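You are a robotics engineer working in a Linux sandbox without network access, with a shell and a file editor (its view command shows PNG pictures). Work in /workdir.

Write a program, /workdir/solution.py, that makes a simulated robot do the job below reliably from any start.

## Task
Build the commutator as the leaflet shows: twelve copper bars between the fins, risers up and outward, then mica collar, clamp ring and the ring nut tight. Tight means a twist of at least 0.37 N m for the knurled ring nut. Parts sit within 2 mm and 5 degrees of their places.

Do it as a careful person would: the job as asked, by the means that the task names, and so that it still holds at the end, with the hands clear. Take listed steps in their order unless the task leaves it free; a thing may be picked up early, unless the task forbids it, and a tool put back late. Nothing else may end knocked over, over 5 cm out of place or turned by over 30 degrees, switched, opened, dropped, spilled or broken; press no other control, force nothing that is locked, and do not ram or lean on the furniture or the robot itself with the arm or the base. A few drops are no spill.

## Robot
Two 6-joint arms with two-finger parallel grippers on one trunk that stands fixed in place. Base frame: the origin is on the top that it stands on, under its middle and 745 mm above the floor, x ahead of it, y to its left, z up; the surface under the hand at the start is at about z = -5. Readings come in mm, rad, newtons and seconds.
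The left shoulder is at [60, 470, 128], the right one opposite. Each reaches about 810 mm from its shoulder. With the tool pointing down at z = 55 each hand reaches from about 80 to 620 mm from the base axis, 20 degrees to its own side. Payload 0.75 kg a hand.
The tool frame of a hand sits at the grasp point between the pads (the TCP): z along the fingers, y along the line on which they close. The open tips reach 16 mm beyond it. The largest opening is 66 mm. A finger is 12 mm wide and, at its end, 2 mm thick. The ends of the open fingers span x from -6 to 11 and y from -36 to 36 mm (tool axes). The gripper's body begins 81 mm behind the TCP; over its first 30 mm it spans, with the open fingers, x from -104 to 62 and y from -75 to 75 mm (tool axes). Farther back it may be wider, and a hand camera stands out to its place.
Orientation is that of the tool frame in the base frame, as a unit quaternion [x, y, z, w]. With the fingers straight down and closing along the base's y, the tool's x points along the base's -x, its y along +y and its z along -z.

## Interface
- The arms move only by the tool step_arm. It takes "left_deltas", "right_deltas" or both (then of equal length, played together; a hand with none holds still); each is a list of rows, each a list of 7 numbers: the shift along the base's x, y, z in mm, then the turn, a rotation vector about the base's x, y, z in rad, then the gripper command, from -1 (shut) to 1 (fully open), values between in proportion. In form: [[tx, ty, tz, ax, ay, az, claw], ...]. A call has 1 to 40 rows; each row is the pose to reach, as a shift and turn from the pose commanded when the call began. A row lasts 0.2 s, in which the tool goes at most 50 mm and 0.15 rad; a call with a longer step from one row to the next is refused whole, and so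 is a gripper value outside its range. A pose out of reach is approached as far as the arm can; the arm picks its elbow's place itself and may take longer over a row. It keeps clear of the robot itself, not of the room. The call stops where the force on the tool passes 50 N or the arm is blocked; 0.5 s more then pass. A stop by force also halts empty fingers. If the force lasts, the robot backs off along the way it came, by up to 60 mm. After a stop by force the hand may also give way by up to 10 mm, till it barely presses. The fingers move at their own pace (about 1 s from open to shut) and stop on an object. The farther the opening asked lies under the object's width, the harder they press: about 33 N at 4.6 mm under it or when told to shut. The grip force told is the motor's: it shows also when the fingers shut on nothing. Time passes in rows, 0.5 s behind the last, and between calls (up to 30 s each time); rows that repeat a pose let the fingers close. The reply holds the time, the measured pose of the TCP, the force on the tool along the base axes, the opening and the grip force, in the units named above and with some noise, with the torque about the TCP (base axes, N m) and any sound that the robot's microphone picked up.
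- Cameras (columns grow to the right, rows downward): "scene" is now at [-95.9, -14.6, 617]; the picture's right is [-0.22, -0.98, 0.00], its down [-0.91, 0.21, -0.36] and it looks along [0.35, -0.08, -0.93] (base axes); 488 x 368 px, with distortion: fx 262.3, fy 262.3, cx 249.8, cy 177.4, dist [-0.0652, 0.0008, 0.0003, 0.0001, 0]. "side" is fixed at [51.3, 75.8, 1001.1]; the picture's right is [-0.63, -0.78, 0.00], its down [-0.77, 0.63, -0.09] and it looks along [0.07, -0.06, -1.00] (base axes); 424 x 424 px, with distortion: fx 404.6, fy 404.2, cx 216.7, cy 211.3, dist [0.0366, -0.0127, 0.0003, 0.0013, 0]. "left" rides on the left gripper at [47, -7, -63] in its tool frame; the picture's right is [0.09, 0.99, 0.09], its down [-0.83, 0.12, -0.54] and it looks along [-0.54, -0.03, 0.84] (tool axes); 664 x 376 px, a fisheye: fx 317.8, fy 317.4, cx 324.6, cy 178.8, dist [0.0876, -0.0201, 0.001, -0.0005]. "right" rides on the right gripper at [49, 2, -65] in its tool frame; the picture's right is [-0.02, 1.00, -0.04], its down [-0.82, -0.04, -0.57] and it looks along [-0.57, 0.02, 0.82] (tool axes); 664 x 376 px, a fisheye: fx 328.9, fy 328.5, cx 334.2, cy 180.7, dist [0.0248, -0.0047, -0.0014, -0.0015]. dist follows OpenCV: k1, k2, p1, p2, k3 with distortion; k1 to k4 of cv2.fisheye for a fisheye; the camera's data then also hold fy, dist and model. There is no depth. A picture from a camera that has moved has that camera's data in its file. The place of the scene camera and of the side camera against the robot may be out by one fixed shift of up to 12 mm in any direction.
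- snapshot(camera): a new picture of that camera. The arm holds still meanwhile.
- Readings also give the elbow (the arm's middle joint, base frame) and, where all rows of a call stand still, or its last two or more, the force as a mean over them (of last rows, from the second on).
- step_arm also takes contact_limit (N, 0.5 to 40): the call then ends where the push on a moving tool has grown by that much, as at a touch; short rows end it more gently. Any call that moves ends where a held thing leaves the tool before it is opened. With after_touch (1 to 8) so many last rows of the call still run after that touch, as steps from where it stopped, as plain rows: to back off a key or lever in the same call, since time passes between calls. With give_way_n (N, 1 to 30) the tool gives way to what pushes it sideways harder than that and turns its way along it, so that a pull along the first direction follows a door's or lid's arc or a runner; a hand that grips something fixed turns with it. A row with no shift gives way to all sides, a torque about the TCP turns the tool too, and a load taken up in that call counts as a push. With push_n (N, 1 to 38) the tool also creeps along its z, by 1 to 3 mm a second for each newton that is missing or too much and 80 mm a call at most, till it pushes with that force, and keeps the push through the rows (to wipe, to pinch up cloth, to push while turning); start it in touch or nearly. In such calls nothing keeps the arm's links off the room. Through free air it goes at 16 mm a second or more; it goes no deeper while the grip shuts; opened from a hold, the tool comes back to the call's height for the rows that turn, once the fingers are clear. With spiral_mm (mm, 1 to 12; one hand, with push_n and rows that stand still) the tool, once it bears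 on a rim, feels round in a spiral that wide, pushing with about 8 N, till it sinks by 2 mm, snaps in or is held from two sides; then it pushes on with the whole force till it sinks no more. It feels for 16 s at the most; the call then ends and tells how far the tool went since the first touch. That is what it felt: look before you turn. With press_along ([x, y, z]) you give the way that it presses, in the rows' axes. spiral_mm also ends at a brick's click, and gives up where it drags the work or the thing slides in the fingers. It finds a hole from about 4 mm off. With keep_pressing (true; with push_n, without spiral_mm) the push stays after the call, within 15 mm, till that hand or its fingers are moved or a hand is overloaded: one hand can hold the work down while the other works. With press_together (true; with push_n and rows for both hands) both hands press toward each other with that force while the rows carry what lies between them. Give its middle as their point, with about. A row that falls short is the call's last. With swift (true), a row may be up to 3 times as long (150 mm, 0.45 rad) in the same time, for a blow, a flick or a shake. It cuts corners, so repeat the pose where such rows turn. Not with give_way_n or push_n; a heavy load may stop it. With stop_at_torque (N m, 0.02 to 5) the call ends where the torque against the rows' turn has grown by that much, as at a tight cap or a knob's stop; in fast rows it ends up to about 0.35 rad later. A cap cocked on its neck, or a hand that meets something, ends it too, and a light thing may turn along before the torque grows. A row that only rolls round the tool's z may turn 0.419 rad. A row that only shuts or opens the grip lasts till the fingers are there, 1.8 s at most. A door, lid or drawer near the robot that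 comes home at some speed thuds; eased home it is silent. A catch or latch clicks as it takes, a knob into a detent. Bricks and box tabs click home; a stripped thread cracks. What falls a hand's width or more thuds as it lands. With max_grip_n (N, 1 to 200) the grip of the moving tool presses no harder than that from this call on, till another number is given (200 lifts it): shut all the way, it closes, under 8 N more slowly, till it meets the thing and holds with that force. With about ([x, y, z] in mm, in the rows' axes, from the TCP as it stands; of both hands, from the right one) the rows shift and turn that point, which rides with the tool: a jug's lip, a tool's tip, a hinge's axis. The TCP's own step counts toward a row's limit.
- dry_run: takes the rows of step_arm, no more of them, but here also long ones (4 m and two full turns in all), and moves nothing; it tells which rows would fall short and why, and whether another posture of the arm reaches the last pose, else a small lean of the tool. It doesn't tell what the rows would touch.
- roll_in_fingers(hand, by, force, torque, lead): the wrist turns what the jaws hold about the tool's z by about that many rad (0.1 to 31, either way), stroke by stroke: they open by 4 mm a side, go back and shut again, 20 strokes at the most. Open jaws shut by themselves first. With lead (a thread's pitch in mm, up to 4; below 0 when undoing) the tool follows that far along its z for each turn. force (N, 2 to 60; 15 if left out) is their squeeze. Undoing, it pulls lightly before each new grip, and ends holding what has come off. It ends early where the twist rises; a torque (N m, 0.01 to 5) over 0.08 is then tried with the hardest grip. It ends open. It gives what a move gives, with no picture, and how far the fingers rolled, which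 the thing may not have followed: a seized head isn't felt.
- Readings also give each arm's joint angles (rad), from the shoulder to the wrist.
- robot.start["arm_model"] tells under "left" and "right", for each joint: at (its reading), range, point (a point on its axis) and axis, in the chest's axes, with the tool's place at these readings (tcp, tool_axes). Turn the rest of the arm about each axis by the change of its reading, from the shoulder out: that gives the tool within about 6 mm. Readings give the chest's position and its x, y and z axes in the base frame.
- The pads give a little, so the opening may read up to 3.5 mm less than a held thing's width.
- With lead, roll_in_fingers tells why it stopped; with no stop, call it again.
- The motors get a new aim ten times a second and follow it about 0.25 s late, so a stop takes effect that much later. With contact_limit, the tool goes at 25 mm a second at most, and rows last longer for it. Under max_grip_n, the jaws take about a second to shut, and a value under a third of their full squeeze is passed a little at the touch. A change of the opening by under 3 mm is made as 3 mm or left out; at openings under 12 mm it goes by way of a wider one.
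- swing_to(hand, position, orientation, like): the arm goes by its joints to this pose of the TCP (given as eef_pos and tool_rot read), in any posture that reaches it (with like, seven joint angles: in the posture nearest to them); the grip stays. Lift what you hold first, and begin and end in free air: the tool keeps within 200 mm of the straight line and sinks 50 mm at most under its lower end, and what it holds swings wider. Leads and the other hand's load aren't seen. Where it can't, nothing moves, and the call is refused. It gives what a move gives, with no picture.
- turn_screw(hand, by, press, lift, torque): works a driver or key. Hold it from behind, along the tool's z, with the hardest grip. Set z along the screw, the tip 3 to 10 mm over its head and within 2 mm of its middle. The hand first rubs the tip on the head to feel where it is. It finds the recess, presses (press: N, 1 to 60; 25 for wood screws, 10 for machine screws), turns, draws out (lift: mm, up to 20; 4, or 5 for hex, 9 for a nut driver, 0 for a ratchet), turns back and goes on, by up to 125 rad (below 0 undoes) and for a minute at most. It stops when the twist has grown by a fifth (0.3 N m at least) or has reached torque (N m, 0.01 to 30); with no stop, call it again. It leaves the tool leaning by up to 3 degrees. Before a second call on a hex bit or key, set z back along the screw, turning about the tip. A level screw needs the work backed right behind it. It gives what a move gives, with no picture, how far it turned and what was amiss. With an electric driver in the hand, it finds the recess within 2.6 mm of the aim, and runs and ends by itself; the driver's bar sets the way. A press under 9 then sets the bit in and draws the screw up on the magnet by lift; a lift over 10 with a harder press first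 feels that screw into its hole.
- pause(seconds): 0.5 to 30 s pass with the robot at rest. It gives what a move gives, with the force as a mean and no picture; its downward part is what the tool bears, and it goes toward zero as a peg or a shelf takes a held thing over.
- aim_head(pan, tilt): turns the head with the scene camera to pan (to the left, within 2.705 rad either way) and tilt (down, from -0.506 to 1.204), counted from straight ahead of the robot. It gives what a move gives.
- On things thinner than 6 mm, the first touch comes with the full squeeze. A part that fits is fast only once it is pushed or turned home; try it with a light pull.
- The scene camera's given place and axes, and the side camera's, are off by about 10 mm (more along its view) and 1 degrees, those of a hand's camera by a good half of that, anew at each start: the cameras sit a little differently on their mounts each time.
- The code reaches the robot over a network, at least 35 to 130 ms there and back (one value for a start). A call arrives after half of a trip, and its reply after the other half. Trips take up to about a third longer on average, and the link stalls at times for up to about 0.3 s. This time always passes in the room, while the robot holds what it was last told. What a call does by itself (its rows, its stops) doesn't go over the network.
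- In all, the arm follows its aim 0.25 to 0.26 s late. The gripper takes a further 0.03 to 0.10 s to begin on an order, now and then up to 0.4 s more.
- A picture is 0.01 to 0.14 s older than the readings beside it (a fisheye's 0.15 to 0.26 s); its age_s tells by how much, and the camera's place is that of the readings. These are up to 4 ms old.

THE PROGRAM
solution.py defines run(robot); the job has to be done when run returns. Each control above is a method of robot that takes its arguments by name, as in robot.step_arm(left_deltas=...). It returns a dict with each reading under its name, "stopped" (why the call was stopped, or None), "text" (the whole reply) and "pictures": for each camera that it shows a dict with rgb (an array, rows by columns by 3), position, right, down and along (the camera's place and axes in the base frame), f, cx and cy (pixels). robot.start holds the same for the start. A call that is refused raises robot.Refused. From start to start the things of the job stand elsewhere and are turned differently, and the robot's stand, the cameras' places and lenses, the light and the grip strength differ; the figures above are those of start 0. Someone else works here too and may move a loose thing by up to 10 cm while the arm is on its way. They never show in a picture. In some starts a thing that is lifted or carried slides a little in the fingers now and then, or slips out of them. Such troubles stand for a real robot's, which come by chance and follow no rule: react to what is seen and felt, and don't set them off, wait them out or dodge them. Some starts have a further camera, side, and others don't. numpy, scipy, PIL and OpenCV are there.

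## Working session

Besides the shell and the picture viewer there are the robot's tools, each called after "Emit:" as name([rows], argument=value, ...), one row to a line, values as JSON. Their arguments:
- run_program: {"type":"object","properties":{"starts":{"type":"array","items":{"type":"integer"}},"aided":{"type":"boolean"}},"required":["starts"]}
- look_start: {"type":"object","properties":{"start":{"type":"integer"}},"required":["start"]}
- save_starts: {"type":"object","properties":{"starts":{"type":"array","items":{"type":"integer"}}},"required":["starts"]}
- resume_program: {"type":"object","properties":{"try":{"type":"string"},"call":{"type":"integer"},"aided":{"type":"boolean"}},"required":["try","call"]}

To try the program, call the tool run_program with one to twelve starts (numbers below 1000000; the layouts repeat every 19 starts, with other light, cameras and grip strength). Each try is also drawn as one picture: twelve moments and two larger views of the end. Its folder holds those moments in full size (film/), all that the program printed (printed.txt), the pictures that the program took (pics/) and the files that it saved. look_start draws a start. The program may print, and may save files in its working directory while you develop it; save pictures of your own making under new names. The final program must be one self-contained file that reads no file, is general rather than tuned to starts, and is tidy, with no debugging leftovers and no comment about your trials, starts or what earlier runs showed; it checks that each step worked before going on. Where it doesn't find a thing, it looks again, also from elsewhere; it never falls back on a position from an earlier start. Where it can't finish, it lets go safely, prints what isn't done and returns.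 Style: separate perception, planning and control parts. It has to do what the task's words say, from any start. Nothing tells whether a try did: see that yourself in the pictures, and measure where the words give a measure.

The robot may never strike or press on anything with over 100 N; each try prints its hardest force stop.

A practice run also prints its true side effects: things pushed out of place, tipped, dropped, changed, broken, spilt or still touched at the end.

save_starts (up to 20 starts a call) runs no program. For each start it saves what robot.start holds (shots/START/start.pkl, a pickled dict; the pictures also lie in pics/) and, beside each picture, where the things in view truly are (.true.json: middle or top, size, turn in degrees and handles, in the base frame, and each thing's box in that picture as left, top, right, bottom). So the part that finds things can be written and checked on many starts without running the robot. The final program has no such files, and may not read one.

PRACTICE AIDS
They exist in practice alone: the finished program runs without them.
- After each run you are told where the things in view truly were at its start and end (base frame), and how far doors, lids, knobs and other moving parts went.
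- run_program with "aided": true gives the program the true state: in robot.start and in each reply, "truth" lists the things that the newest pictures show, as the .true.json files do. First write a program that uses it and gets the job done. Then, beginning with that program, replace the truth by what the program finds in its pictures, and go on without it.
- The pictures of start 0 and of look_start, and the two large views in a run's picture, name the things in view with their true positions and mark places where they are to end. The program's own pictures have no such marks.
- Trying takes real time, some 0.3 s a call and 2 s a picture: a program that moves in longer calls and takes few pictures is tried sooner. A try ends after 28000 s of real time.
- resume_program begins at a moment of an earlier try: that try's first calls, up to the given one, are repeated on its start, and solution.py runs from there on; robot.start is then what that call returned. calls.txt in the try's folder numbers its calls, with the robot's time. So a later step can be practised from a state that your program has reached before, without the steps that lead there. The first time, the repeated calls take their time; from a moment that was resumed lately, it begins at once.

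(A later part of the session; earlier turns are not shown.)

```bash
cd /workdir && cat src/a_geometry.py src/b_shapes.py src/c_parts.py
```

```text
"""Builds the commutator: twelve bars, the mica collar, the clamp ring and the ring nut.

Lengths are in mm, angles in rad, and a pose is a 4 x 4 matrix.
"""
import itertools

import cv2
import numpy as np
from scipy.optimize import least_squares
from scipy.spatial import ConvexHull
from scipy.spatial.transform import Rotation

# ======================================================================================
# Geometry
# ======================================================================================

DEG = np.pi / 180
X, Y, Z = np.eye(3)
DOWN = np.diag([-1.0, 1.0, -1.0, 1.0])


def pose(rotation=None, position=(0, 0, 0)):
    result = np.eye(4)
    if rotation is not None:
        result[:3, :3] = rotation
    result[:3, 3] = position
    return result


def shift(x=0.0, y=0.0, z=0.0):
    return pose(position=(x, y, z))


def rotation(vector):
    return cv2.Rodrigues(np.asarray(vector, float))[0]


def turn(axis, angle):
    return pose(rotation(axis * angle))


def rotation_vector(matrix):
    return Rotation.from_matrix(matrix[:3, :3]).as_rotvec()


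def inverse(frame):
    return pose(frame[:3, :3].T, -frame[:3, :3].T @ frame[:3, 3])


def apply(frame, points):
    return np.asarray(points, float) @ frame[:3, :3].T + frame[:3, 3]


def moved(frame, twist):
    """The frame shifted by twist[:3] and turned about its own origin by twist[3:]."""
    return pose(rotation(twist[3:6]) @ frame[:3, :3], frame[:3, 3] + twist[:3])


def difference(goal, frame):
    """The twist that moves frame to goal."""
    return np.r_[goal[:3, 3] - frame[:3, 3], rotation_vector(goal[:3, :3] @ frame[:3, :3].T)]


def heading(frame):
    return np.arctan2(frame[1, 0], frame[0, 0])


def lean(frame):
    return np.arccos(np.clip(frame[2, 2], -1, 1))


def upright(frame):
    return shift(*frame[:3, 3]) @ turn(Z, heading(frame))


def wrapped(angle, period=2 * np.pi):
    return (angle + period / 2) % period - period / 2


def length(vectors):
    return np.linalg.norm(vectors, axis=-1)


def unit(vectors):
    return vectors / np.maximum(length(vectors)[..., None], 1e-12)


def swing(axis, a, b):
    """The turn about the axis that takes a toward b."""
    return np.arctan2(axis @ np.cross(a, b), a @ b - (axis @ a) * (axis @ b))


# ======================================================================================
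# Perception: shapes
# ======================================================================================


class Shape:
    """The edges that a thing shows, and the solids with which it hides what is behind it."""

    def __init__(self, spacing=1.5):
        self.spacing = spacing
        self.points = np.zeros((0, 3))
        self.tangents = np.zeros((0, 3))
        self.weights = np.zeros(0)
        self.walls = []
        self.hulls = []
        self.tubes = []

    def add(self, points, tangents, weight):
        self.points = np.vstack([self.points, points])
        self.tangents = np.vstack([self.tangents, np.broadcast_to(tangents, points.shape)])
        self.weights = np.r_[self.weights, np.full(len(points), weight)]

    def count(self, extent):
        return max(2, int(round(extent / self.spacing)))

    def line(self, *corners, weight=1.0):
        for a, b in zip(np.array(corners[:-1], float), np.array(corners[1:], float)):
            n = self.count(length(b - a))
            self.add(a + np.outer((np.arange(n) + 0.75) / (n + 0.5), b - a), unit(b - a), weight)

    def circle(self, radius, z, weight=1.0, centre=(0, 0), start=0.0, span=2 * np.pi):
        n = self.count(radius * span)
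        angles = start + span * (np.arange(n) + 0.5) / n
        c, s = np.cos(angles), np.sin(angles)
        points = np.c_[centre[0] + radius * c, centre[1] + radius * s, np.full(n, z)]
        self.add(points, np.c_[-s, c, 0 * c], weight)

    def wall(self, radius, z0, z1):
        n = self.count(z1 - z0)
        self.walls.append((radius, z0 + (z1 - z0) * (np.arange(n) + 0.5) / n))

    def hull(self, corners):
        self.hulls.append(np.unique(ConvexHull(corners).equations.round(5), axis=0))

    def tube(self, inner, outer, z0, z1):
        self.tubes.append((inner, outer, z0, z1))

    def scaled(self, factor):
        result = Shape(self.spacing * factor)
        result.points, result.tangents, result.weights = self.points * factor, self.tangents, self.weights
        result.walls = [(radius * factor, heights * factor) for radius, heights in self.walls]
        result.hulls = [planes * [1, 1, 1, factor] for planes in self.hulls]
        result.tubes = [np.multiply(tube, factor) for tube in self.tubes]
        return result

    def outline(self, eye):
        """Points, tangents and weights of all edges, with the round walls' limbs as seen from eye."""
        points, tangents, weights = [self.points], [self.tangents], [self.weights]
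        distance, bearing = np.hypot(*eye[:2]), np.arctan2(eye[1], eye[0])
        for (radius, heights), side in itertools.product(self.walls, (-1, 1)):
            angle = bearing + side * np.arccos(min(radius / distance, 1))
            points.append(np.outer(heights, Z) + [radius * np.cos(angle), radius * np.sin(angle), 0])
            tangents.append(np.tile(Z, (len(heights), 1)))
            weights.append(np.full(len(heights), float(distance > 1.2 * radius)))
        return np.vstack(points), np.vstack(tangents), np.concatenate(weights)

    def hides(self, eye, points, margin=-0.2):
        """Which points lie behind the solids, grown by margin, as seen from eye."""
        hidden = np.zeros(len(points), bool)
        way = eye - points + 1e-9
        for planes in self.hulls:
            height = points @ planes[:, :3].T + planes[:, 3] - margin
            rate = way @ planes[:, :3].T
            crossing = -height / rate
            enter = np.where(rate < 0, crossing, 0).max(1, initial=0)
            leave = np.where(rate > 0, crossing, 1).min(1, initial=1)
            hidden |= enter < leave
        a = (way[:, :2] ** 2).sum(1)
        b = (way[:, :2] * points[:, :2]).sum(1) / a
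        c = (points[:, :2] ** 2).sum(1) / a

        def chord(radius):
            half = np.sqrt(np.maximum(b * b - c + radius ** 2 / a, 0))
            return -b - half, -b + half

        for inner, outer, z0, z1 in self.tubes:
            ends = (np.array([[z0 - margin], [z1 + margin]]) - points[:, 2]) / way[:, 2]
            enter, leave = chord(outer + margin)
            enter = np.maximum(np.maximum(enter, ends.min(0)), 0)
            leave = np.minimum(np.minimum(leave, ends.max(0)), 1)
            blocked = enter < leave
            if inner > 0:
                first, last = chord(inner - margin)
                blocked &= (enter < first) | (leave > last)
            hidden |= blocked
        return hidden


# ======================================================================================
# Perception: the parts at their nominal size
# ======================================================================================


class Hub:
    """Origin on the axis at the floor of the slots, x through the middle of a slot."""

    SLOTS = 12
    CORE, CORE_TOP = 28.05, 33.35
    FIN, FIN_TOP, FIN_HALF = 43.95, 33.65, 0.8
    CUP_IN, CUP_OUT, CUP_TOP = 44.8, 51.55, 14.25
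    DISC, SEAM = 50.95, -1.15
    SHAFT, SHAFT_TOP, THREAD_FOOT = 11.6, 75.15, 57.25
    PLATE, PLATE_TOP, PLATE_FOOT, CORNER = 71.4, -10.55, -21.15, 11.8
    TABLE = -23.1
    SEAT = 42.9

    @classmethod
    def turned_parts(cls):
        """What looks the same from all sides."""
        s = Shape(2.0)
        s.circle(cls.CORE, cls.CORE_TOP)
        s.tube(0, cls.CORE, 0, cls.CORE_TOP)
        s.circle(cls.CUP_IN, cls.CUP_TOP)
        s.circle(cls.CUP_OUT, cls.CUP_TOP)
        s.circle(cls.DISC, cls.PLATE_TOP)
        s.circle(cls.DISC, cls.SEAM, weight=0.3)
        s.wall(cls.CUP_OUT, cls.PLATE_TOP, cls.CUP_TOP)
        s.tube(cls.CUP_IN, cls.DISC, -2, cls.CUP_TOP)
        s.tube(0, cls.DISC, cls.PLATE_TOP, -1)
        for z in (cls.CORE_TOP, cls.THREAD_FOOT, cls.SHAFT_TOP):
            s.circle(cls.SHAFT, z)
        s.wall(cls.SHAFT, cls.CORE_TOP, cls.SHAFT_TOP)
        s.tube(0, cls.SHAFT, 0, cls.SHAFT_TOP)
        return s

    @classmethod
    def shape(cls):
        s = cls.turned_parts()
        for k in range(cls.SLOTS):
            fin = turn(Z, (k + 0.5) * 2 * np.pi / cls.SLOTS)
            faces = (-cls.FIN_HALF, cls.FIN_HALF)
            for y in faces:
                s.line(*apply(fin, [[cls.CORE, y, cls.FIN_TOP], [cls.FIN, y, cls.FIN_TOP], [cls.FIN, y, 6]]))
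            s.hull(apply(fin, list(itertools.product((20, cls.FIN), faces, (0, cls.FIN_TOP)))))
        straight, corners = cls.PLATE - cls.CORNER, []
        for k in range(4):
            side = turn(Z, k * np.pi / 2)
            for z in (cls.PLATE_TOP, cls.PLATE_FOOT):
                s.line(*apply(side, [[cls.PLATE, -straight, z], [cls.PLATE, straight, z]]))
                s.circle(cls.CORNER, z, centre=apply(side, [straight, straight, 0]), start=k * np.pi / 2, span=np.pi / 2)
                corners += [apply(side, [straight + cls.CORNER * np.cos(a), straight + cls.CORNER * np.sin(a), z])
                            for a in np.linspace(0, np.pi / 2, 4)]
            s.circle(8.45, cls.PLATE_TOP + 1.3, centre=apply(side, [57.3, 57.3, 0]))
        s.hull(corners)
        return s


class Bar:
    """Origin at the foot between the outer corners, x along the riser."""

    NAME = "copper bar"
    HEIGHT, HALF_WIDTH = 48.3, 10.33
    INNER, INNER_HALF = -14.6, 6.55
    STEP, STEP_TOP = -6.4, 34.5
    RISER, RISER_HALF, RISER_FOOT = 11.9, 4.9, 36.7
    POCKET = 11.6

    @classmethod
    def shape(cls, sunk=0.0):
        """sunk: how much of the foot is out of sight in a pocket."""
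        s = Shape(1.0)
        top, root = cls.HEIGHT, 1.1
        step_half = np.interp(cls.STEP, [cls.INNER, 0], [cls.INNER_HALF, cls.HALF_WIDTH])
        for side in (-1, 1):
            outer, inner, step, riser = side * np.array([cls.HALF_WIDTH, cls.INNER_HALF, step_half, cls.RISER_HALF])
            s.line([cls.STEP, 0, top], [cls.STEP, step, top], [0, outer, top], [root, riser, top],
                   [cls.RISER, riser, top], [cls.RISER, side, top], [5.3, side, top], [5.3, 0, top])
            s.line([0, outer, top], [0, outer, sunk])
            s.line([cls.STEP, step, top], [cls.STEP, step, cls.STEP_TOP], [cls.INNER, inner, cls.STEP_TOP],
                   [cls.INNER, inner, sunk])
            s.line([cls.INNER, inner, cls.STEP_TOP], [cls.INNER, 0, cls.STEP_TOP])
            s.line([cls.STEP, step, cls.STEP_TOP], [cls.STEP, 0, cls.STEP_TOP], weight=0.5)
            s.line([cls.RISER, riser, top], [cls.RISER, riser, cls.RISER_FOOT], [root, riser, cls.RISER_FOOT])
            s.line([cls.RISER, riser, cls.RISER_FOOT], [cls.RISER, 0, cls.RISER_FOOT])
            s.line([root, riser, top], [root, riser, cls.RISER_FOOT], weight=0.5)
            s.line([cls.RISER, side, top], [cls.RISER, side, 41.7], [cls.RISER, 0, 41.7], weight=0.5)
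            if not sunk:
                s.line([1.2, 0, 0], [0, outer, 0], [cls.INNER, inner, 0], [cls.INNER, 0, 0])
        for x, half, z in ((cls.INNER, cls.INNER_HALF, cls.STEP_TOP), (cls.STEP, step_half, top)):
            s.hull([[a, side * b, c] for a, b in ((0, cls.HALF_WIDTH), (x, half)) for side in (-1, 1) for c in (0, z)])
        s.hull(list(itertools.product((-1, cls.RISER), (-cls.RISER_HALF, cls.RISER_HALF), (cls.RISER_FOOT, top))))
        return s


class Round:
    """A part that goes over the shaft. Origin on its axis at its underside."""

    BORE = NECK = HEIGHT = FLANGE = FLANGE_TOP = 0.0

    @classmethod
    def shape(cls):
        s = Shape(1.5)
        s.circle(cls.BORE, cls.HEIGHT)
        s.circle(cls.NECK, cls.HEIGHT)
        s.circle(cls.BORE, 0, weight=0.3)
        s.circle(cls.NECK, cls.FLANGE_TOP, weight=0.5)
        s.wall(cls.NECK, cls.FLANGE_TOP, cls.HEIGHT)
        s.tube(cls.BORE, cls.NECK, 0, cls.HEIGHT)
        if cls.FLANGE_TOP:
            s.circle(cls.FLANGE, cls.FLANGE_TOP)
            s.circle(cls.FLANGE, 0)
            s.tube(cls.BORE, cls.FLANGE, 0, cls.FLANGE_TOP)
        return s


class Collar(Round):
    NAME = "mica collar"
    BORE, NECK, HEIGHT, FLANGE, FLANGE_TOP = 12.35, 15.7, 19.1, 35.3, 1.8
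    SEAT = Hub.CORE_TOP


class ClampRing(Round):
    NAME = "clamp ring"
    BORE, NECK, HEIGHT, FLANGE, FLANGE_TOP = 16.35, 24.0, 23.2, 35.1, 5.3
    SEAT = Collar.SEAT + Collar.FLANGE_TOP


class Nut(Round):
    NAME = "ring nut"
    BORE, NECK, HEIGHT, FLANGE = 12.0, 22.5, 12.5, 22.5
    SEAT = ClampRing.SEAT + ClampRing.HEIGHT


class Fingers:
    """In the tool's frame."""

    TIP = np.array([3.5, 0.0, 16.0])
    OPEN = 66.0

    @staticmethod
    def shape(gap):
        """The edges that the hand's camera sees."""
        s = Shape(1.2)
        for side in (-1, 1):
            far, near, outer, far_back, near_back, outer_back, recess = [
                np.array([x, side * (gap / 2 + y), z]) for x, y, z in
                ((-1.08, 0, 16), (8.79, 0, 15.9), (8.79, 1.55, 15.9), (-21.4, 5.6, -40), (16.5, 4, -24),
                 (17.5, 20.8, -28), (6.9, 4, -24))]
            s.line(far, near, outer, weight=3)
            s.line(far, far_back)
            s.line(outer, outer_back)
            if gap > 20:
                s.line(near, near_back, weight=0.5)
                s.line(far, recess, weight=0.5)
        return s

    @staticmethod
    def solid(gap):
        s = Shape()
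        for side in (-1, 1):
            for sections in ((((-1.1, 8.8), (0, 1.6), 16), ((-31, 25), (8.5, 38), -68)),
                             (((-10, 18), (20, 32), -29), ((-10, 21), (20, 52), -40), ((-30, 25), (20, 70), -80))):
                s.hull([[x, side * (gap / 2 + y), z] for xs, ys, z in sections for x in xs for y in ys])
        return s
```

```bash
cd /workdir && cat src/d_fit.py src/e_look.py src/f_calibration.py
```

```text
# ======================================================================================
# Perception: pictures, and fitting shapes to them
# ======================================================================================


class View:
    """One picture with its lens. Poses of things are given in the camera's frame."""

    BINS = 8

    def __init__(self, picture):
        self.focal = np.array([picture["f"], picture.get("fy", picture["f"])])
        self.centre = np.array([picture["cx"], picture["cy"]])
        self.dist = np.asarray(picture.get("dist", np.zeros(5)), float)
        self.fisheye = picture.get("model") == "fisheye"
        axes = Rotation.from_matrix(np.c_[picture["right"], picture["down"], picture["along"]])
        self.given = pose(axes.as_matrix(), picture["position"])
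        self.rgb = cv2.GaussianBlur(np.asarray(picture["rgb"], np.float32), (0, 0), 0.7)
        self.size = np.array(self.rgb.shape[1::-1])
        self.tones = np.log(self.rgb + 0.5 * np.median(self.rgb) + 10).astype(np.float32)
        self.clear = np.ones(self.rgb.shape[:2], np.float32)
        self._edge_maps = None

    def project(self, points):
        radial = np.maximum(np.hypot(points[:, 0], points[:, 1]), 1e-9)
        angle = np.arctan2(radial, points[:, 2])
        k = self.dist
        if self.fisheye:
            a2 = np.minimum(angle, 1.3) ** 2
            stretch = angle * (1 + a2 * (k[0] + a2 * (k[1] + a2 * (k[2] + a2 * k[3]))))
        else:
            r2 = np.tan(np.minimum(angle, 1.0)) ** 2
            stretch = np.tan(np.minimum(angle, 1.4)) * (1 + r2 * (k[0] + r2 * (k[1] + r2 * k[4])))
        return points[:, :2] * (stretch / radial)[:, None] * self.focal + self.centre

    def rays(self, pixels):
        flat = ((np.asarray(pixels, float) - self.centre) / self.focal).reshape(-1, 1, 2)
        undistort = cv2.fisheye.undistortPoints if self.fisheye else cv2.undistortPoints
        flat = undistort(flat, np.eye(3), self.dist).reshape(-1, 2)
        return unit(np.c_[flat, np.ones(len(flat))])

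    def inside(self, pixels, border=3):
        return np.all((pixels > border) & (pixels < self.size - 1 - border), axis=-1)

    @staticmethod
    def sample(image, pixels):
        pixels = np.asarray(pixels, np.float32)
        return cv2.remap(image, pixels[..., 0], pixels[..., 1], cv2.INTER_LINEAR,
                         borderMode=cv2.BORDER_REPLICATE)

    def unhidden(self, points, blockers):
        """Which points are in the picture and behind none of the (shape, pose, margin) blockers."""
        seen = self.inside(self.project(points)) & (points[:, 2] > 5)
        for shape, frame, margin in blockers:
            back = inverse(frame)
            seen[seen] = ~shape.hides(back[:3, 3], apply(back, points[seen]), margin)
        return seen

    def edges(self, shape, frame, blockers=()):
        """Indices, points, pixels, normals and weights of the edges in sight."""
        eye = inverse(frame)[:3, 3]
        own, tangents, weights = shape.outline(eye)
        index = np.flatnonzero((weights > 0) & ~shape.hides(eye, own))
        index = index[self.unhidden(apply(frame, own[index]), blockers)]
        points = apply(frame, own[index])
        pixels = self.project(points)
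        along = (self.project(points + 0.1 * tangents[index] @ frame[:3, :3].T) - pixels) / 0.1
        crowding = np.minimum(length(along) * shape.spacing / 3, 1)
        return index, points, pixels, unit(along)[:, ::-1] * [1, -1], weights[index] * crowding

    def steps(self, pixels, normals, reach):
        """Offsets and strengths of the colour steps along each normal."""
        offsets = np.arange(-reach - 1.0, reach + 1.1, 0.5)
        line = pixels[:, None] + normals[:, None] * offsets[None, :, None]
        across = (normals[:, ::-1] * [1.2, -1.2])[:, None]
        profile = sum(self.sample(self.tones, line + k * across) for k in (-1, 0, 1)) / 3
        slope = length(profile[:, 2:] - profile[:, :-2])
        before, here, after = slope[:, :-2], slope[:, 1:-1], slope[:, 2:]
        peak = (here > before) & (here >= after)
        fine = 0.25 * (after - before) / np.maximum(2 * here - before - after, 1e-9)
        strength = np.where(peak, here ** 2 / (here ** 2 + 0.04 ** 2), 0)
        return offsets[2:-2] + np.where(peak, fine, 0), strength

    def sensitivity(self, points, normals):
        """Pixels along each normal for a mm of each point's travel along the camera's axes."""
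        pixels = self.project(points)
        return np.stack([((self.project(points + 0.01 * axis) - pixels) * normals).sum(1) / 0.01
                         for axis in (X, Y, Z)], 1)

    def edge_maps(self):
        """For each direction, how clearly an edge with that normal runs through each pixel."""
        if self._edge_maps is None:
            smooth = cv2.GaussianBlur(self.tones, (0, 0), 0.7)
            gx, gy = (cv2.Sobel(smooth, -1, *order) / 8 for order in ((1, 0), (0, 1)))
            xx, yy, xy = (gx * gx).sum(2), (gy * gy).sum(2), (gx * gy).sum(2)
            self._edge_maps = []
            for angle in np.arange(self.BINS) * 2 * np.pi / self.BINS:
                aligned = np.maximum((xx - yy) * np.cos(angle) + 2 * xy * np.sin(angle), 0)
                edge = (aligned / (xx + yy + 0.03 ** 2)).astype(np.float32) ** 2 * self.clear
                self._edge_maps.append(cv2.GaussianBlur(edge, (0, 0), 1.2)
                                       - 0.7 * cv2.GaussianBlur(edge, (0, 0), 5))
        return self._edge_maps


class Fit:
    """A shape's pose in the camera's frame, the share of its edges that the picture bears out,
    how much edge was in sight, and how well each of its own six directions is known."""

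    def __init__(self, frame, score=0.0, sight=0.0, information=None):
        self.frame, self.score, self.sight = frame, score, sight
        self.information = np.zeros((6, 6)) if information is None else information


def stepped(frame, twist):
    """The frame moved by a twist that is given in its own axes."""
    return frame @ pose(rotation(twist[3:6]), twist[:3])


def attraction(offsets, strength, expected, width):
    """For each edge sample, where the steps near its expected offset pull it, and how firmly."""
    pull = strength * np.exp(-0.5 * ((offsets - expected[:, None]) / width) ** 2)
    total = pull.sum(1)
    return (pull * offsets).sum(1) / np.maximum(total, 1e-9), total / (total + 0.25), pull.max(1)


def refine(view, shape, start, doubt, blockers=(), prior=None, widths=(3.0, 1.5, 0.9)):
    """Draws the shape's edges onto the picture's. doubt: how far off the prior pose may be."""
    prior = start if prior is None else prior
    stiffness = np.diag(1 / np.asarray(doubt, float) ** 2)
    fit = Fit(start)
    for width in widths:
        frame = fit.frame
        _, points, pixels, normals, weights = view.edges(shape, frame, blockers)
        if len(points) < 12:
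            return Fit(start)
        offsets, strength = view.steps(pixels, normals, np.ceil(3 * width))
        along = view.sensitivity(points, normals) @ frame[:3, :3]
        jacobian = np.c_[along, np.cross(apply(inverse(frame), points), along)]
        back = difference(inverse(frame) @ prior, np.eye(4))
        twist = np.zeros(6)
        for _ in range(10):
            target, firmness, support = attraction(offsets, strength, jacobian @ twist, width)
            weighted = jacobian.T * (weights * firmness / (2 * width) ** 2)
            twist = np.linalg.solve(weighted @ jacobian + stiffness, weighted @ target + stiffness @ back)
        fit = Fit(stepped(frame, twist), weights @ support / weights.sum(), weights.sum(), weighted @ jacobian)
    return fit


def grid(*spans):
    """All combinations of steps along several (direction, half extent, step) spans."""
    points = np.zeros((1, 3))
    for direction, extent, step in spans:
        count = int(extent / step)
        points = (points[:, None] + np.outer(np.arange(-count, count + 1) * step, direction)).reshape(-1, 3)
    return points


def sweep(view, shape, frame, travels, blockers=(), samples=160):
    """How well the shape's edges lie on the picture's after each of the travels."""
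    _, points, pixels, normals, weights = view.edges(shape, frame, blockers)
    if len(points) < 12:
        return np.zeros(len(travels))
    chosen = np.searchsorted(np.cumsum(weights), (np.arange(samples) + 0.5) / samples * weights.sum())
    chosen, repeats = np.unique(chosen, return_counts=True)
    points, pixels, normals = points[chosen], pixels[chosen], normals[chosen]
    bins = np.round(np.arctan2(normals[:, 1], normals[:, 0]) / np.pi * View.BINS).astype(int) % View.BINS
    rates = np.stack([view.project(points + axis / 2) - view.project(points - axis / 2) for axis in (X, Y, Z)], 1)
    places = travels.astype(np.float32) @ rates.astype(np.float32) + pixels[:, None].astype(np.float32)
    total = np.zeros(len(travels))
    for k in np.unique(bins):
        total += repeats[bins == k] @ cv2.remap(view.edge_maps()[k], places[bins == k], None, cv2.INTER_NEAREST)
    return total / samples


def locate(view, shape, expected, doubt, blockers=(), keep=4):
    """Finds a shape within about twice the doubt of its expected pose."""
    distance = length(expected[:3, 3])
    ray = expected[:3, 3] / distance
    side = unit(np.cross(ray, Y))
    pixel = distance / view.focal[0]
    radius = length(shape.points[:, :2]).mean()
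    spread = 2 * max(doubt[:3])
    step = max(2 * pixel, spread / 30)
    across = grid((side, spread, step), (np.cross(ray, side), spread, step))
    candidates = []
    for spin in grid((Z, min(2 * doubt[5], np.pi), 4 * pixel / radius)):
        for depth in grid((ray, spread, 4 * pixel * distance / radius)):
            frame = shift(*depth) @ expected @ pose(rotation(spin))
            scores = sweep(view, shape, frame, across, blockers)
            strain = (((across + depth) @ expected[:3, :3] / (np.array(doubt[:3]) + 4 * pixel)) ** 2).sum(1)
            scores -= 0.002 * strain
            candidates.append((scores.max(), shift(*across[scores.argmax()]) @ frame))
    starts = [frame for _, frame in sorted(candidates, key=lambda c: -c[0])[:keep]]
    fits = [refine(view, shape, frame, doubt, blockers, expected) for frame in starts]
    return max(fits, key=lambda fit: fit.score * fit.sight / (fit.sight + 10))


# ======================================================================================
# Perception: finding things in the base frame
# ======================================================================================


class Look(View):
    """A picture from a hand's camera. Things that may stand in the way are (shape, pose) pairs."""

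    TILE = 30.0

    def __init__(self, picture, arm):
        super().__init__(picture)
        self.arm, self.joints, self.fingers = arm, arm.joints, Fingers.solid(arm.gap)
        pixels = np.mgrid[2:self.size[0]:4, 2:self.size[1]:4].T
        hidden = self.fingers.hides(arm.mount[:3, 3], apply(arm.mount, 500 * self.rays(pixels)), 1.0)
        self.clear = cv2.resize(np.float32(~hidden).reshape(pixels.shape[:2]), tuple(self.size))
        tints = np.diff(np.log(self.rgb + 12), axis=2)
        tints -= np.median(tints[self.clear > 0.5], axis=0)
        self.copper = (tints @ [-2, 1] > 0.25) * (tints[..., 0] < -0.2) * self.clear

    @property
    def tool(self):
        return self.arm.linkage.forward(self.joints + self.arm.offsets)

    @property
    def camera(self):
        return self.tool @ self.arm.mount

    def blockers(self, things):
        back = inverse(self.camera)
        return [(self.fingers, inverse(self.arm.mount), 0.8)] + [(shape, back @ frame, 0.3) for shape, frame in things]

    def find(self, shape, expected, doubt, things=(), method=locate):
        camera = self.camera
        fit = method(self, shape, inverse(camera) @ expected, doubt, self.blockers(things))
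        fit.place = camera @ fit.frame
        return fit

    def share(self, mask, points):
        """For each group of points, the share that falls on a mask."""
        points = apply(inverse(self.camera), points)
        pixels = self.project(points.reshape(-1, 3)).reshape(points.shape[:-1] + (2,))
        return (self.sample(mask, pixels) * self.inside(pixels)).mean(-1)

    def scan(self, shape, attitudes, tiles):
        """The best (score, pose) of the shape on each level tile, over all its attitudes."""
        back = inverse(self.camera)
        travels = grid((X, self.TILE / 2, 1.5), (Y, self.TILE / 2, 1.5))
        found = []
        for tile in tiles:
            scores = np.array([sweep(self, shape, back @ shift(*tile) @ attitude, travels @ back[:3, :3].T, samples=100)
                               for attitude in attitudes])
            attitude, travel = np.unravel_index(scores.argmax(), scores.shape)
            found.append((scores.max(), shift(*tile + travels[travel]) @ attitudes[attitude]))
        return found


def distinct(candidates, spacing, middle=(0, 0, 0)):
    """The best of the (score, pose) candidates in each neighbourhood, best first."""
    kept = []
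    for score, frame in sorted(candidates, key=lambda candidate: -candidate[0]):
        if all(length(apply(frame, middle) - apply(other, middle)) > spacing for _, other in kept):
            kept.append((score, frame))
    return kept


# ======================================================================================
# Perception: where the hands and their cameras truly are
# ======================================================================================


def root_of(information, floor):
    """Weights for a twist whose doubt is that of a fit plus a floor."""
    covariance = np.linalg.inv(information + 1e-6 * np.eye(6)) + np.diag(np.square(floor))
    return np.linalg.cholesky(np.linalg.inv(covariance)).T


class Calibration:
    """Joint offsets, camera mounts, the hub's place and the parts' size, from all views of the fixed hub."""

    def __init__(self, arms):
        self.arms = arms
        self.hub, self.scale = None, 1.0
        self.fingers = {}
        self.sightings = []

    def see_fingers(self, arm, view):
        doubt = np.array([9, 9, 9, 0.012, 0.012, 0.012])
        fit = locate(view, Fingers.shape(arm.gap), inverse(view.given) @ arm.reading, doubt)
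        self.fingers[arm] = fit.frame, root_of(fit.information + np.diag(doubt ** -2), [0.1] * 3 + [0.002] * 3)
        arm.mount = inverse(fit.frame)
        return fit.score

    def see_hub(self, arm, fit):
        nominal = pose(fit.frame[:3, :3], fit.frame[:3, 3] / self.scale)
        self.sightings.append((arm, arm.joints, nominal, root_of(fit.information, [0.3] * 3 + [0.002] * 3)))

    def unpacked(self, values):
        states = {arm: (values[5 + 12 * k:11 + 12 * k], values[11 + 12 * k:17 + 12 * k]) for k, arm in enumerate(self.arms)}
        return shift(*values[:3]) @ turn(Z, values[3]), values[4], states

    def misfits(self, values):
        hub, scale, states = self.unpacked(values)
        terms = [[(scale - 1) / 0.03]]
        for arm, (offsets, twist) in states.items():
            terms += [offsets / (1.5 * DEG), self.fingers[arm][1] @ twist]
        for arm, joints, nominal, weights in self.sightings:
            offsets, twist = states[arm]
            expected = stepped(self.fingers[arm][0], twist) @ inverse(arm.linkage.forward(joints + offsets)) @ hub
            seen = pose(nominal[:3, :3], nominal[:3, 3] * scale)
            terms.append(weights @ difference(inverse(seen) @ expected, np.eye(4)))
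        return np.concatenate(terms)

    def solve(self):
        values = np.r_[self.hub[:3, 3], heading(self.hub), self.scale,
                       np.ravel([np.r_[arm.offsets, np.zeros(6)] for arm in self.arms])]
        values = least_squares(self.misfits, values, loss="soft_l1", f_scale=3, x_scale="jac", ftol=1e-4).x
        self.hub, self.scale, states = self.unpacked(values)
        for arm, (offsets, twist) in states.items():
            arm.offsets, arm.mount = offsets, inverse(stepped(self.fingers[arm][0], twist))
```

```bash
cd /workdir && cat src/g_arm_model.py src/k_control.py; cat dev/mk.sh dev/hook.py dev/lib.py dev/show.py
```

```text
# ======================================================================================
# Planning: the arms' kinematics
# ======================================================================================


class Linkage:
    """A six-joint arm with a spherical wrist, built from the robot's own arm model."""

    JOINTS = [0, 1, 3, 4, 5, 6]

    def __init__(self, model, chest):
        self.rest = np.array(model["at"])[self.JOINTS]
        self.limits = np.array(model["range"])[self.JOINTS]
        self.points = apply(chest, model["point"])[self.JOINTS]
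        self.axes = unit(np.array(model["axis"])[self.JOINTS] @ chest[:3, :3].T)
        self.tool = chest @ pose(Rotation.from_matrix(np.transpose(model["tool_axes"])).as_matrix(), model["tcp"])
        self.shoulder, elbow, wrist = self.points[[1, 2, 4]]
        self.upper, self.fore = elbow - self.shoulder, wrist - elbow
        self.wrist = apply(inverse(self.tool), wrist)

    def chain(self, joints):
        """The tool's pose, and a point and the axis of each joint."""
        frame, points, axes = np.eye(4), [], []
        for point, axis, angle in zip(self.points, self.axes, joints - self.rest):
            points.append(apply(frame, point))
            axes.append(frame[:3, :3] @ axis)
            spin = rotation(axis * angle)
            frame = frame @ pose(spin, point - spin @ point)
        return frame @ self.tool, np.array(points), np.array(axes)

    def forward(self, joints):
        return self.chain(joints)[0]

    def slack(self, tool):
        """By how much the arm is short of being stretched at this pose."""
        return length(self.upper) + length(self.fore) - length(apply(tool, self.wrist) - self.shoulder)

    def solve(self, tool):
        """Joint angles for a pose, elbow up and wrist bent as at rest. The limits are not checked."""
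        a, turns = self.axes, np.zeros(6)
        way = apply(tool, self.wrist) - self.shoulder
        turns[0] = swing(a[0], self.upper + self.fore, way)
        bend = (way @ way - self.upper @ self.upper - self.fore @ self.fore) / (2 * length(self.upper) * length(self.fore))
        at_rest = swing(a[2], self.upper, self.fore)
        turns[2] = np.sign(at_rest) * np.arccos(np.clip(bend, -1, 1)) - at_rest
        frame = rotation(a[0] * turns[0])
        turns[1] = swing(a[1], self.upper + rotation(a[2] * turns[2]) @ self.fore, frame.T @ way)
        frame = frame @ rotation(a[1] * turns[1]) @ rotation(a[2] * turns[2])
        wrist = frame.T @ tool[:3, :3] @ self.tool[:3, :3].T
        at_rest = swing(a[4], a[3], a[5])
        turns[4] = np.sign(at_rest) * np.arccos(np.clip(a[3] @ wrist @ a[5], -1, 1)) - at_rest
        turns[3] = swing(a[3], rotation(a[4] * turns[4]) @ a[5], wrist @ a[5])
        turns[5] = swing(a[5], a[4], rotation(a[4] * -turns[4]) @ rotation(a[3] * -turns[3]) @ wrist @ a[4])
        return wrapped(self.rest + turns)

    def line(self, start, end, step, turn_step):
        """Joint angles along a straight line of the tool, rolling it within the wrist's range."""
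        first, last = self.forward(start), self.forward(end)
        tilt = np.cross(first[:3, 2], last[:3, 2])
        tilt = unit(tilt) * np.arctan2(length(tilt), first[:3, 2] @ last[:3, 2])
        way = np.r_[last[:3, 3] - first[:3, 3], tilt]
        spin = length(tilt) + np.abs(end - start)[[0, 3, 5]].sum()
        count = int(1.5 * max(length(way[:3]) / step, spin / turn_step)) + 1
        times = np.arange(1, count) / count
        path = []
        for share in times ** 2 * (3 - 2 * times):
            path.append(self.solve(moved(first, way * share)))
            path[-1][5] = start[5] + (end[5] - start[5]) * share
        return path + [end]


# ======================================================================================
# Control
# ======================================================================================


class Trouble(Exception):
    """A step did not work."""


class Lag:
    """Learns how far beyond its goal a soft arm must be aimed, for friction, its weight and its load.

    The gains: an offset of the aim (6), each joint's friction (6), the shoulder's friction under
    weight (1), the weight that each joint is short of bearing (6), and the share of the load (1).
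    """

    COMPLIANCE = np.array([1.3, 0.5, 0.33, 1.5, 1.4, 4.0]) * DEG
    SCATTER = np.array([0.55] * 3 + [0.13 * DEG] * 3)
    DRIFT = np.r_[[0.7] * 3, [0.12 * DEG] * 3, np.zeros(14)]

    def __init__(self, linkage):
        self.linkage = linkage
        self.gains = np.r_[np.zeros(6), np.array([0.25, 0.35, 0.45, 0.12, 0.22, 0.35, 0.8]) * DEG, np.full(6, 5.0), 1]
        self.doubt = np.diag(np.r_[np.zeros(6), np.full(6, 0.1 * DEG), 0.3 * DEG, np.full(6, 1.5), 0.25] ** 2)
        self.restart()

    def restart(self):
        self.gains[:6] = self.doubt[:6] = self.doubt[:, :6] = 0
        self.doubt += np.diag((4 * self.DRIFT) ** 2)

    def effects(self, joints, directions, load):
        """The tool's pose, its Jacobian, and its twist for a unit of each gain."""
        tool, points, axes = self.linkage.chain(joints)
        jacobian = np.c_[np.cross(axes, tool[:3, 3] - points), axes].T
        levers = np.cross(axes, apply(tool, 0.6 * self.linkage.wrist) - points)[:, 2] / 1000
        offset = np.eye(6)
        offset[3:, 3:] = tool[:3, :3]
        friction, sag = jacobian * directions, jacobian * self.COMPLIANCE
        return tool, jacobian, np.c_[offset, friction, friction[:, 1] * abs(levers[1]), sag * levers,
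                                     sag @ jacobian[2] * load / 1000]

    def aim(self, joints, directions, load):
        tool, _, effects = self.effects(joints, directions, load)
        return moved(tool, effects @ self.gains)

    def learn(self, joints, directions, load, reached):
        tool, jacobian, effects = self.effects(joints, directions, load)
        idle = jacobian * (1 - np.abs(directions)) * 0.5 * DEG
        spread = self.doubt @ effects.T
        gain = spread @ np.linalg.inv(effects @ spread + np.diag(self.SCATTER ** 2) + idle @ idle.T)
        self.gains += gain @ difference(tool, reached)
        self.doubt -= gain @ spread.T

    def travel(self, angle):
        self.doubt += np.diag(self.DRIFT ** 2) * (0.05 + min(angle, 2))


class Arm:
    """Moves one arm to true poses: the readings corrected by the joints' calibrated offsets."""

    ROWS = 22

    def __init__(self, robot, side):
        self.robot, self.side = robot, side
        chest = pose(np.transpose(robot.start["chest axes"]), robot.start["chest position"])
        self.linkage = Linkage(robot.start["arm_model"][side], chest)
        self.outward = np.sign(self.linkage.shoulder[1])
        self.lag = Lag(self.linkage)
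        self.offsets, self.mount = np.zeros(6), None
        self.load = 0.0
        self.read(robot.start)
        self.opening = self.gap
        self.command = self.lag.aim(self.joints, np.zeros(6), self.load)

    def read(self, reply):
        self.reading = pose(Rotation.from_quat(reply[self.side + "_tool_rot"]).as_matrix(), reply[self.side + "_eef_pos"])
        self.joints = self.linkage.solve(self.reading)
        self.gap = reply[self.side + "_finger_gap"]
        self.torque = np.array(reply[self.side + "_torque"])

    @property
    def tool(self):
        return self.linkage.forward(self.joints + self.offsets)

    def joints_for(self, tool):
        return self.linkage.solve(tool) - self.offsets

    def play(self, aims, **options):
        """Sends the aims as rows; raises Trouble where the robot stops short of them."""
        claw = float(np.clip(2 * self.opening / Fingers.OPEN - 1, -1, 1))
        for part in np.array_split(np.array(aims), (len(aims) - 1) // self.ROWS + 1):
            rows = [difference(aim, self.command).tolist() + [claw] for aim in part]
            reply = self.robot.step_arm(**{self.side + "_deltas": rows}, **options)
            self.read(reply)
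            if reply["stopped"] or "out of reach" in reply["text"]:
                self.lag.restart()
                self.command = self.lag.aim(self.joints, np.zeros(6), self.load)
                raise Trouble(reply["stopped"] or "a pose is out of reach")
            self.command = part[-1]

    def move(self, *goals, step=40.0, touching=False):
        """Goes through the goals in straight lines. Returns the twist that is left to the last one."""
        path = [self.joints]
        for goal in goals:
            path += self.linkage.line(path[-1], self.joints_for(goal), step, 0.12)
        directions = np.clip(np.diff(path, axis=0) / (0.03 * DEG), -1, 1)
        aims = [self.lag.aim(joints, way, self.load) for joints, way in zip(path[1:], directions)]
        self.play(aims + aims[-1:] * 2)
        self.lag.travel(length(path[-1] - path[0]))
        if not touching:
            self.lag.learn(path[-1], directions[-1], self.load, self.reading)
        return difference(goals[-1], self.tool)

    def settle(self, *goals, within=1.5, step=20.0, tries=3):
        """Moves through free air until the tool has come to rest close to the last goal."""
        for _ in range(tries):
            left = self.move(*goals, step=step)
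            if length(left[:3]) < within and length(left[3:]) < within * DEG:
                break
            goals = goals[-1:]
        return left

    def grip(self, opening, force=200):
        self.opening = opening
        self.play([self.command] * 6, max_grip_n=force)


#!/bin/bash
# mk.sh [experiment] -> solution.py with dev hooks ; mk.sh final -> clean
cd /workdir
if [ "$1" = final ]; then cat src/*.py > solution.py; else cat src/*.py $@ dev/hook.py > solution.py; fi
python -m py_compile solution.py && wc -l solution.py

# ---- development hooks (not part of the final program)
import pickle as _pk, time as _time, traceback as _tb
np.set_printoptions(suppress=True, linewidth=200, precision=2)
LOG=[]; _F=[None]
def say(*a):
    if _F[0] is None: _F[0]=open('say.txt','w')
    print(*a,file=_F[0],flush=True)
def tw(d): return np.r_[d[:3],np.degrees(d[3:])].round(1)
def fr(T): return np.r_[T[:3,3],np.degrees(T[:2,2]),np.degrees(heading(T))].round(1)
class Spy:
    def __init__(s,robot):
        s._r=robot; s.n=0; s.pics=0; s.old=[]
        if 'REPLAY' in globals():
            import glob; s.start,log=_pk.load(open(glob.glob('/workdir/runs/%s*/log.pkl'%REPLAY[0])[0],'rb'))
            s.old=[e for e in log if e[2] is not None and e[3]<=REPLAY[1]]
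        else: s.start=robot.start
        _F.append(s)
    def __getattr__(s,k):
        f=getattr(s._r,k)
        if not callable(f) or k=='Refused': return f
        def g(**kw):
            if s.n<len(s.old):
                k0,kw0,r,_=s.old[s.n]; assert k0==k,('replay differs',s.n+1,k0,k)
                for key in kw:
                    if key.endswith('deltas') and (key not in kw0 or np.abs(np.subtract(kw[key][-1],kw0[key][-1])).max()>.05): say('   REPLAY MISMATCH',s.n+1)
            else: r=f(**kw)
            s.n+=1; s.last=r; LOG.append((k,kw,r,s.n))
            if k=='snapshot': s.pics+=1
            STD=("left_mean","right_mean",'time_s','left_eef','left_tool','left_wrist','left_torque','left_finger','left_grip','left_joint ','left_elbow','right_eef','right_tool','right_wrist','right_torque','right_finger','right_grip','right_joint ','right_elbow','chest','head','left joints allow','right joints allow')
            ex=[l for l in r.get('text','').split('\n') if not l.startswith(STD)]
            if ex and k!='snapshot': say('   #%d'%s.n,k,ex)
            return r
        return g
_move=Arm.move
def move(self,*g,**k):
    d=_move(self,*g,**k); say('   #%d'%self.robot.n,self.side[0],'move',g[-1][:3,3].round(1),'left',tw(d),'F',self.robot.last[self.side+'_wrist_force'],'gap',self.gap,'Tz',self.robot.last[self.side+'_torque'][2],'T' if k.get('touching') else '')
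    LOG.append(('move',dict(side=self.side,goal=g[-1],cmd=self.command,q=self.joints,touch=k.get('touching')),None,self.robot.n)); return d
Arm.move=move
_run=run
def run(robot):
    t=_time.process_time()
    try: _run(Spy(robot))
    except BaseException: say(_tb.format_exc()); print(_tb.format_exc()[-600:])
    finally:
        _pk.dump((_F[1].start,LOG),open('log.pkl','wb')); print('cpu',round(_time.process_time()-t))
_learn=Lag.learn
def learn(self,*a):
    LOG.append(('learn',dict(side=self.linkage.shoulder[1]>0,a=a),None,_F[1].n)); _learn(self,*a)
Lag.learn=learn
import glob,pickle,numpy as np,cv2,json,time
np.set_printoptions(suppress=True,linewidth=200,precision=3)
for f in sorted(glob.glob('/workdir/src/*.py')): exec(compile(open(f).read(),f,'exec'))
def snaps(run):
    out=[]
    for k,r in pickle.load(open(glob.glob(f'/workdir/runs/{run}*/log.pkl')[0],'rb')):
        if k=='snap':
            v=View(list(r['pictures'].values())[0]); v.r=r; v.tag=r['tag']; v.side=r['side']; v.raw=list(r['pictures'].values())[0]['rgb']; out.append(v)
    return out
def draw(v,items,sc=2,crop=None,blockers=(),text=None,gamma=0.7):
    im=((np.asarray(getattr(v,'raw',v.rgb))[...,::-1]/255.)**gamma*255).astype(np.uint8)
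    im=cv2.resize(im,None,fx=sc,fy=sc,interpolation=cv2.INTER_CUBIC)
    allp=[]
    for n,(sh,fr) in enumerate(items):
        px=v.edges(sh,fr,blockers)[2]; allp.append(px)
        for p in px: cv2.circle(im,tuple(np.round(((p+0.5)*sc-0.5)*16).astype(int)),12 if sc>1.5 else 6,[(0,255,0),(255,255,0),(0,255,255),(255,0,255)][n%4],-1,cv2.LINE_AA,4)
    if crop:
        c=(allp[0].min(0)+allp[0].max(0))/2*sc if len(allp) and len(allp[0]) else v.centre*sc
        im=cv2.getRectSubPix(im,crop,tuple(float(round(x))+.5 for x in c))
    if v.fisheye: im=np.ascontiguousarray(im[::-1,::-1])
    if text: cv2.putText(im,text,(4,16),0,0.5,(0,255,255),1)
    return im
def sheet(ims,cols,out='/workdir/tmp/a.png'):
    ims=list(ims)
    while len(ims)%cols: ims.append(np.zeros_like(ims[0]))
    cv2.imwrite(out,np.vstack([np.hstack(ims[i:i+cols]) for i in range(0,len(ims),cols)]))
def load(run): return pickle.load(open(glob.glob(f'/workdir/runs/{run}*/log.pkl')[0],'rb'))
def survey(run):
    st,LOG=load(run)
    class Rb: start=st
    arms={s:Arm(Rb,s) for s in('left','right')}; cal=Calibration(list(arms.values()))
    for s,a in arms.items(): cal.see_fingers(a,View(st['pictures'][s]))
    V=[]
    for i,(k,kw,r,n) in enumerate(LOG):
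        if k=='view' and kw['tag']=='survey':
            a=arms[kw['side']]; p=LOG[i-1][2]['pictures'][a.side]; a.joints=kw['joints']; a.gap=kw['gap']; v=Look(p,a); v.raw=p['rgb']; v.n=n; V.append(v)
    return st,cal,V
def truth(s):
    T={}
    for cam in ('scene','side','left','right'):
        try: th=json.load(open(f'/workdir/shots/{s}/pics/000_{cam}.true.json'))['things']
        except Exception: continue
        for t in th: T[(t['name'],tuple(t['centre']))]=t
    return list(T.values())
# show.py run cols scale n1 n2 ... : pictures of calls with the fitted edges
import sys,pickle,glob,cv2,numpy as np
run,cols,sc=sys.argv[1],int(sys.argv[2]),float(sys.argv[3])
st,LOG=pickle.load(open(glob.glob(f'/workdir/runs/{run}*/log.pkl')[0],'rb'))
ims=[]
for a in sys.argv[4:]:
    plain=a.endswith('p'); a=a.rstrip('p'); crop=None
    if ':' in a: a,*crop=a.split(':'); crop=[int(c) for c in crop]
    n=int(a)
    r=[r for k,_,r,m in LOG if k=='snapshot' and m==n][0]; name,p=list(r['pictures'].items())[0]
    im=((p['rgb'][...,::-1]/255.)**0.75*255).astype(np.uint8); im=cv2.resize(im,None,fx=sc,fy=sc,interpolation=cv2.INTER_CUBIC if sc>1 else cv2.INTER_AREA)
    for i,f in enumerate([f for k,f,_,m in LOG if k=='fit' and m==n and not plain]):
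        for q in f['px']: cv2.circle(im,tuple(np.round(((q+0.5)*sc-0.5)*16).astype(int)),10 if sc>1.5 else 3,[(0,255,0),(255,255,0),(0,255,255),(255,0,255)][i%4],-1,cv2.LINE_AA,4)
    if name in('left','right'): im=np.ascontiguousarray(im[::-1,::-1])
    if crop: im=cv2.getRectSubPix(im,(int(crop[2]*sc),int(crop[3]*sc)),(crop[0]*sc+.5,crop[1]*sc+.5))
    cv2.putText(im,a,(4,16),0,0.5,(0,255,255),1); ims.append(im)
H=max(i.shape[0] for i in ims);W=max(i.shape[1] for i in ims)
ims=[np.pad(i,((0,H-i.shape[0]),(0,W-i.shape[1]),(0,0))) for i in ims]
while len(ims)%cols: ims.append(np.zeros_like(ims[0]))
cv2.imwrite('/workdir/tmp/a.png',np.vstack([np.hstack(ims[i:i+cols]) for i in range(0,len(ims),cols)]))
```

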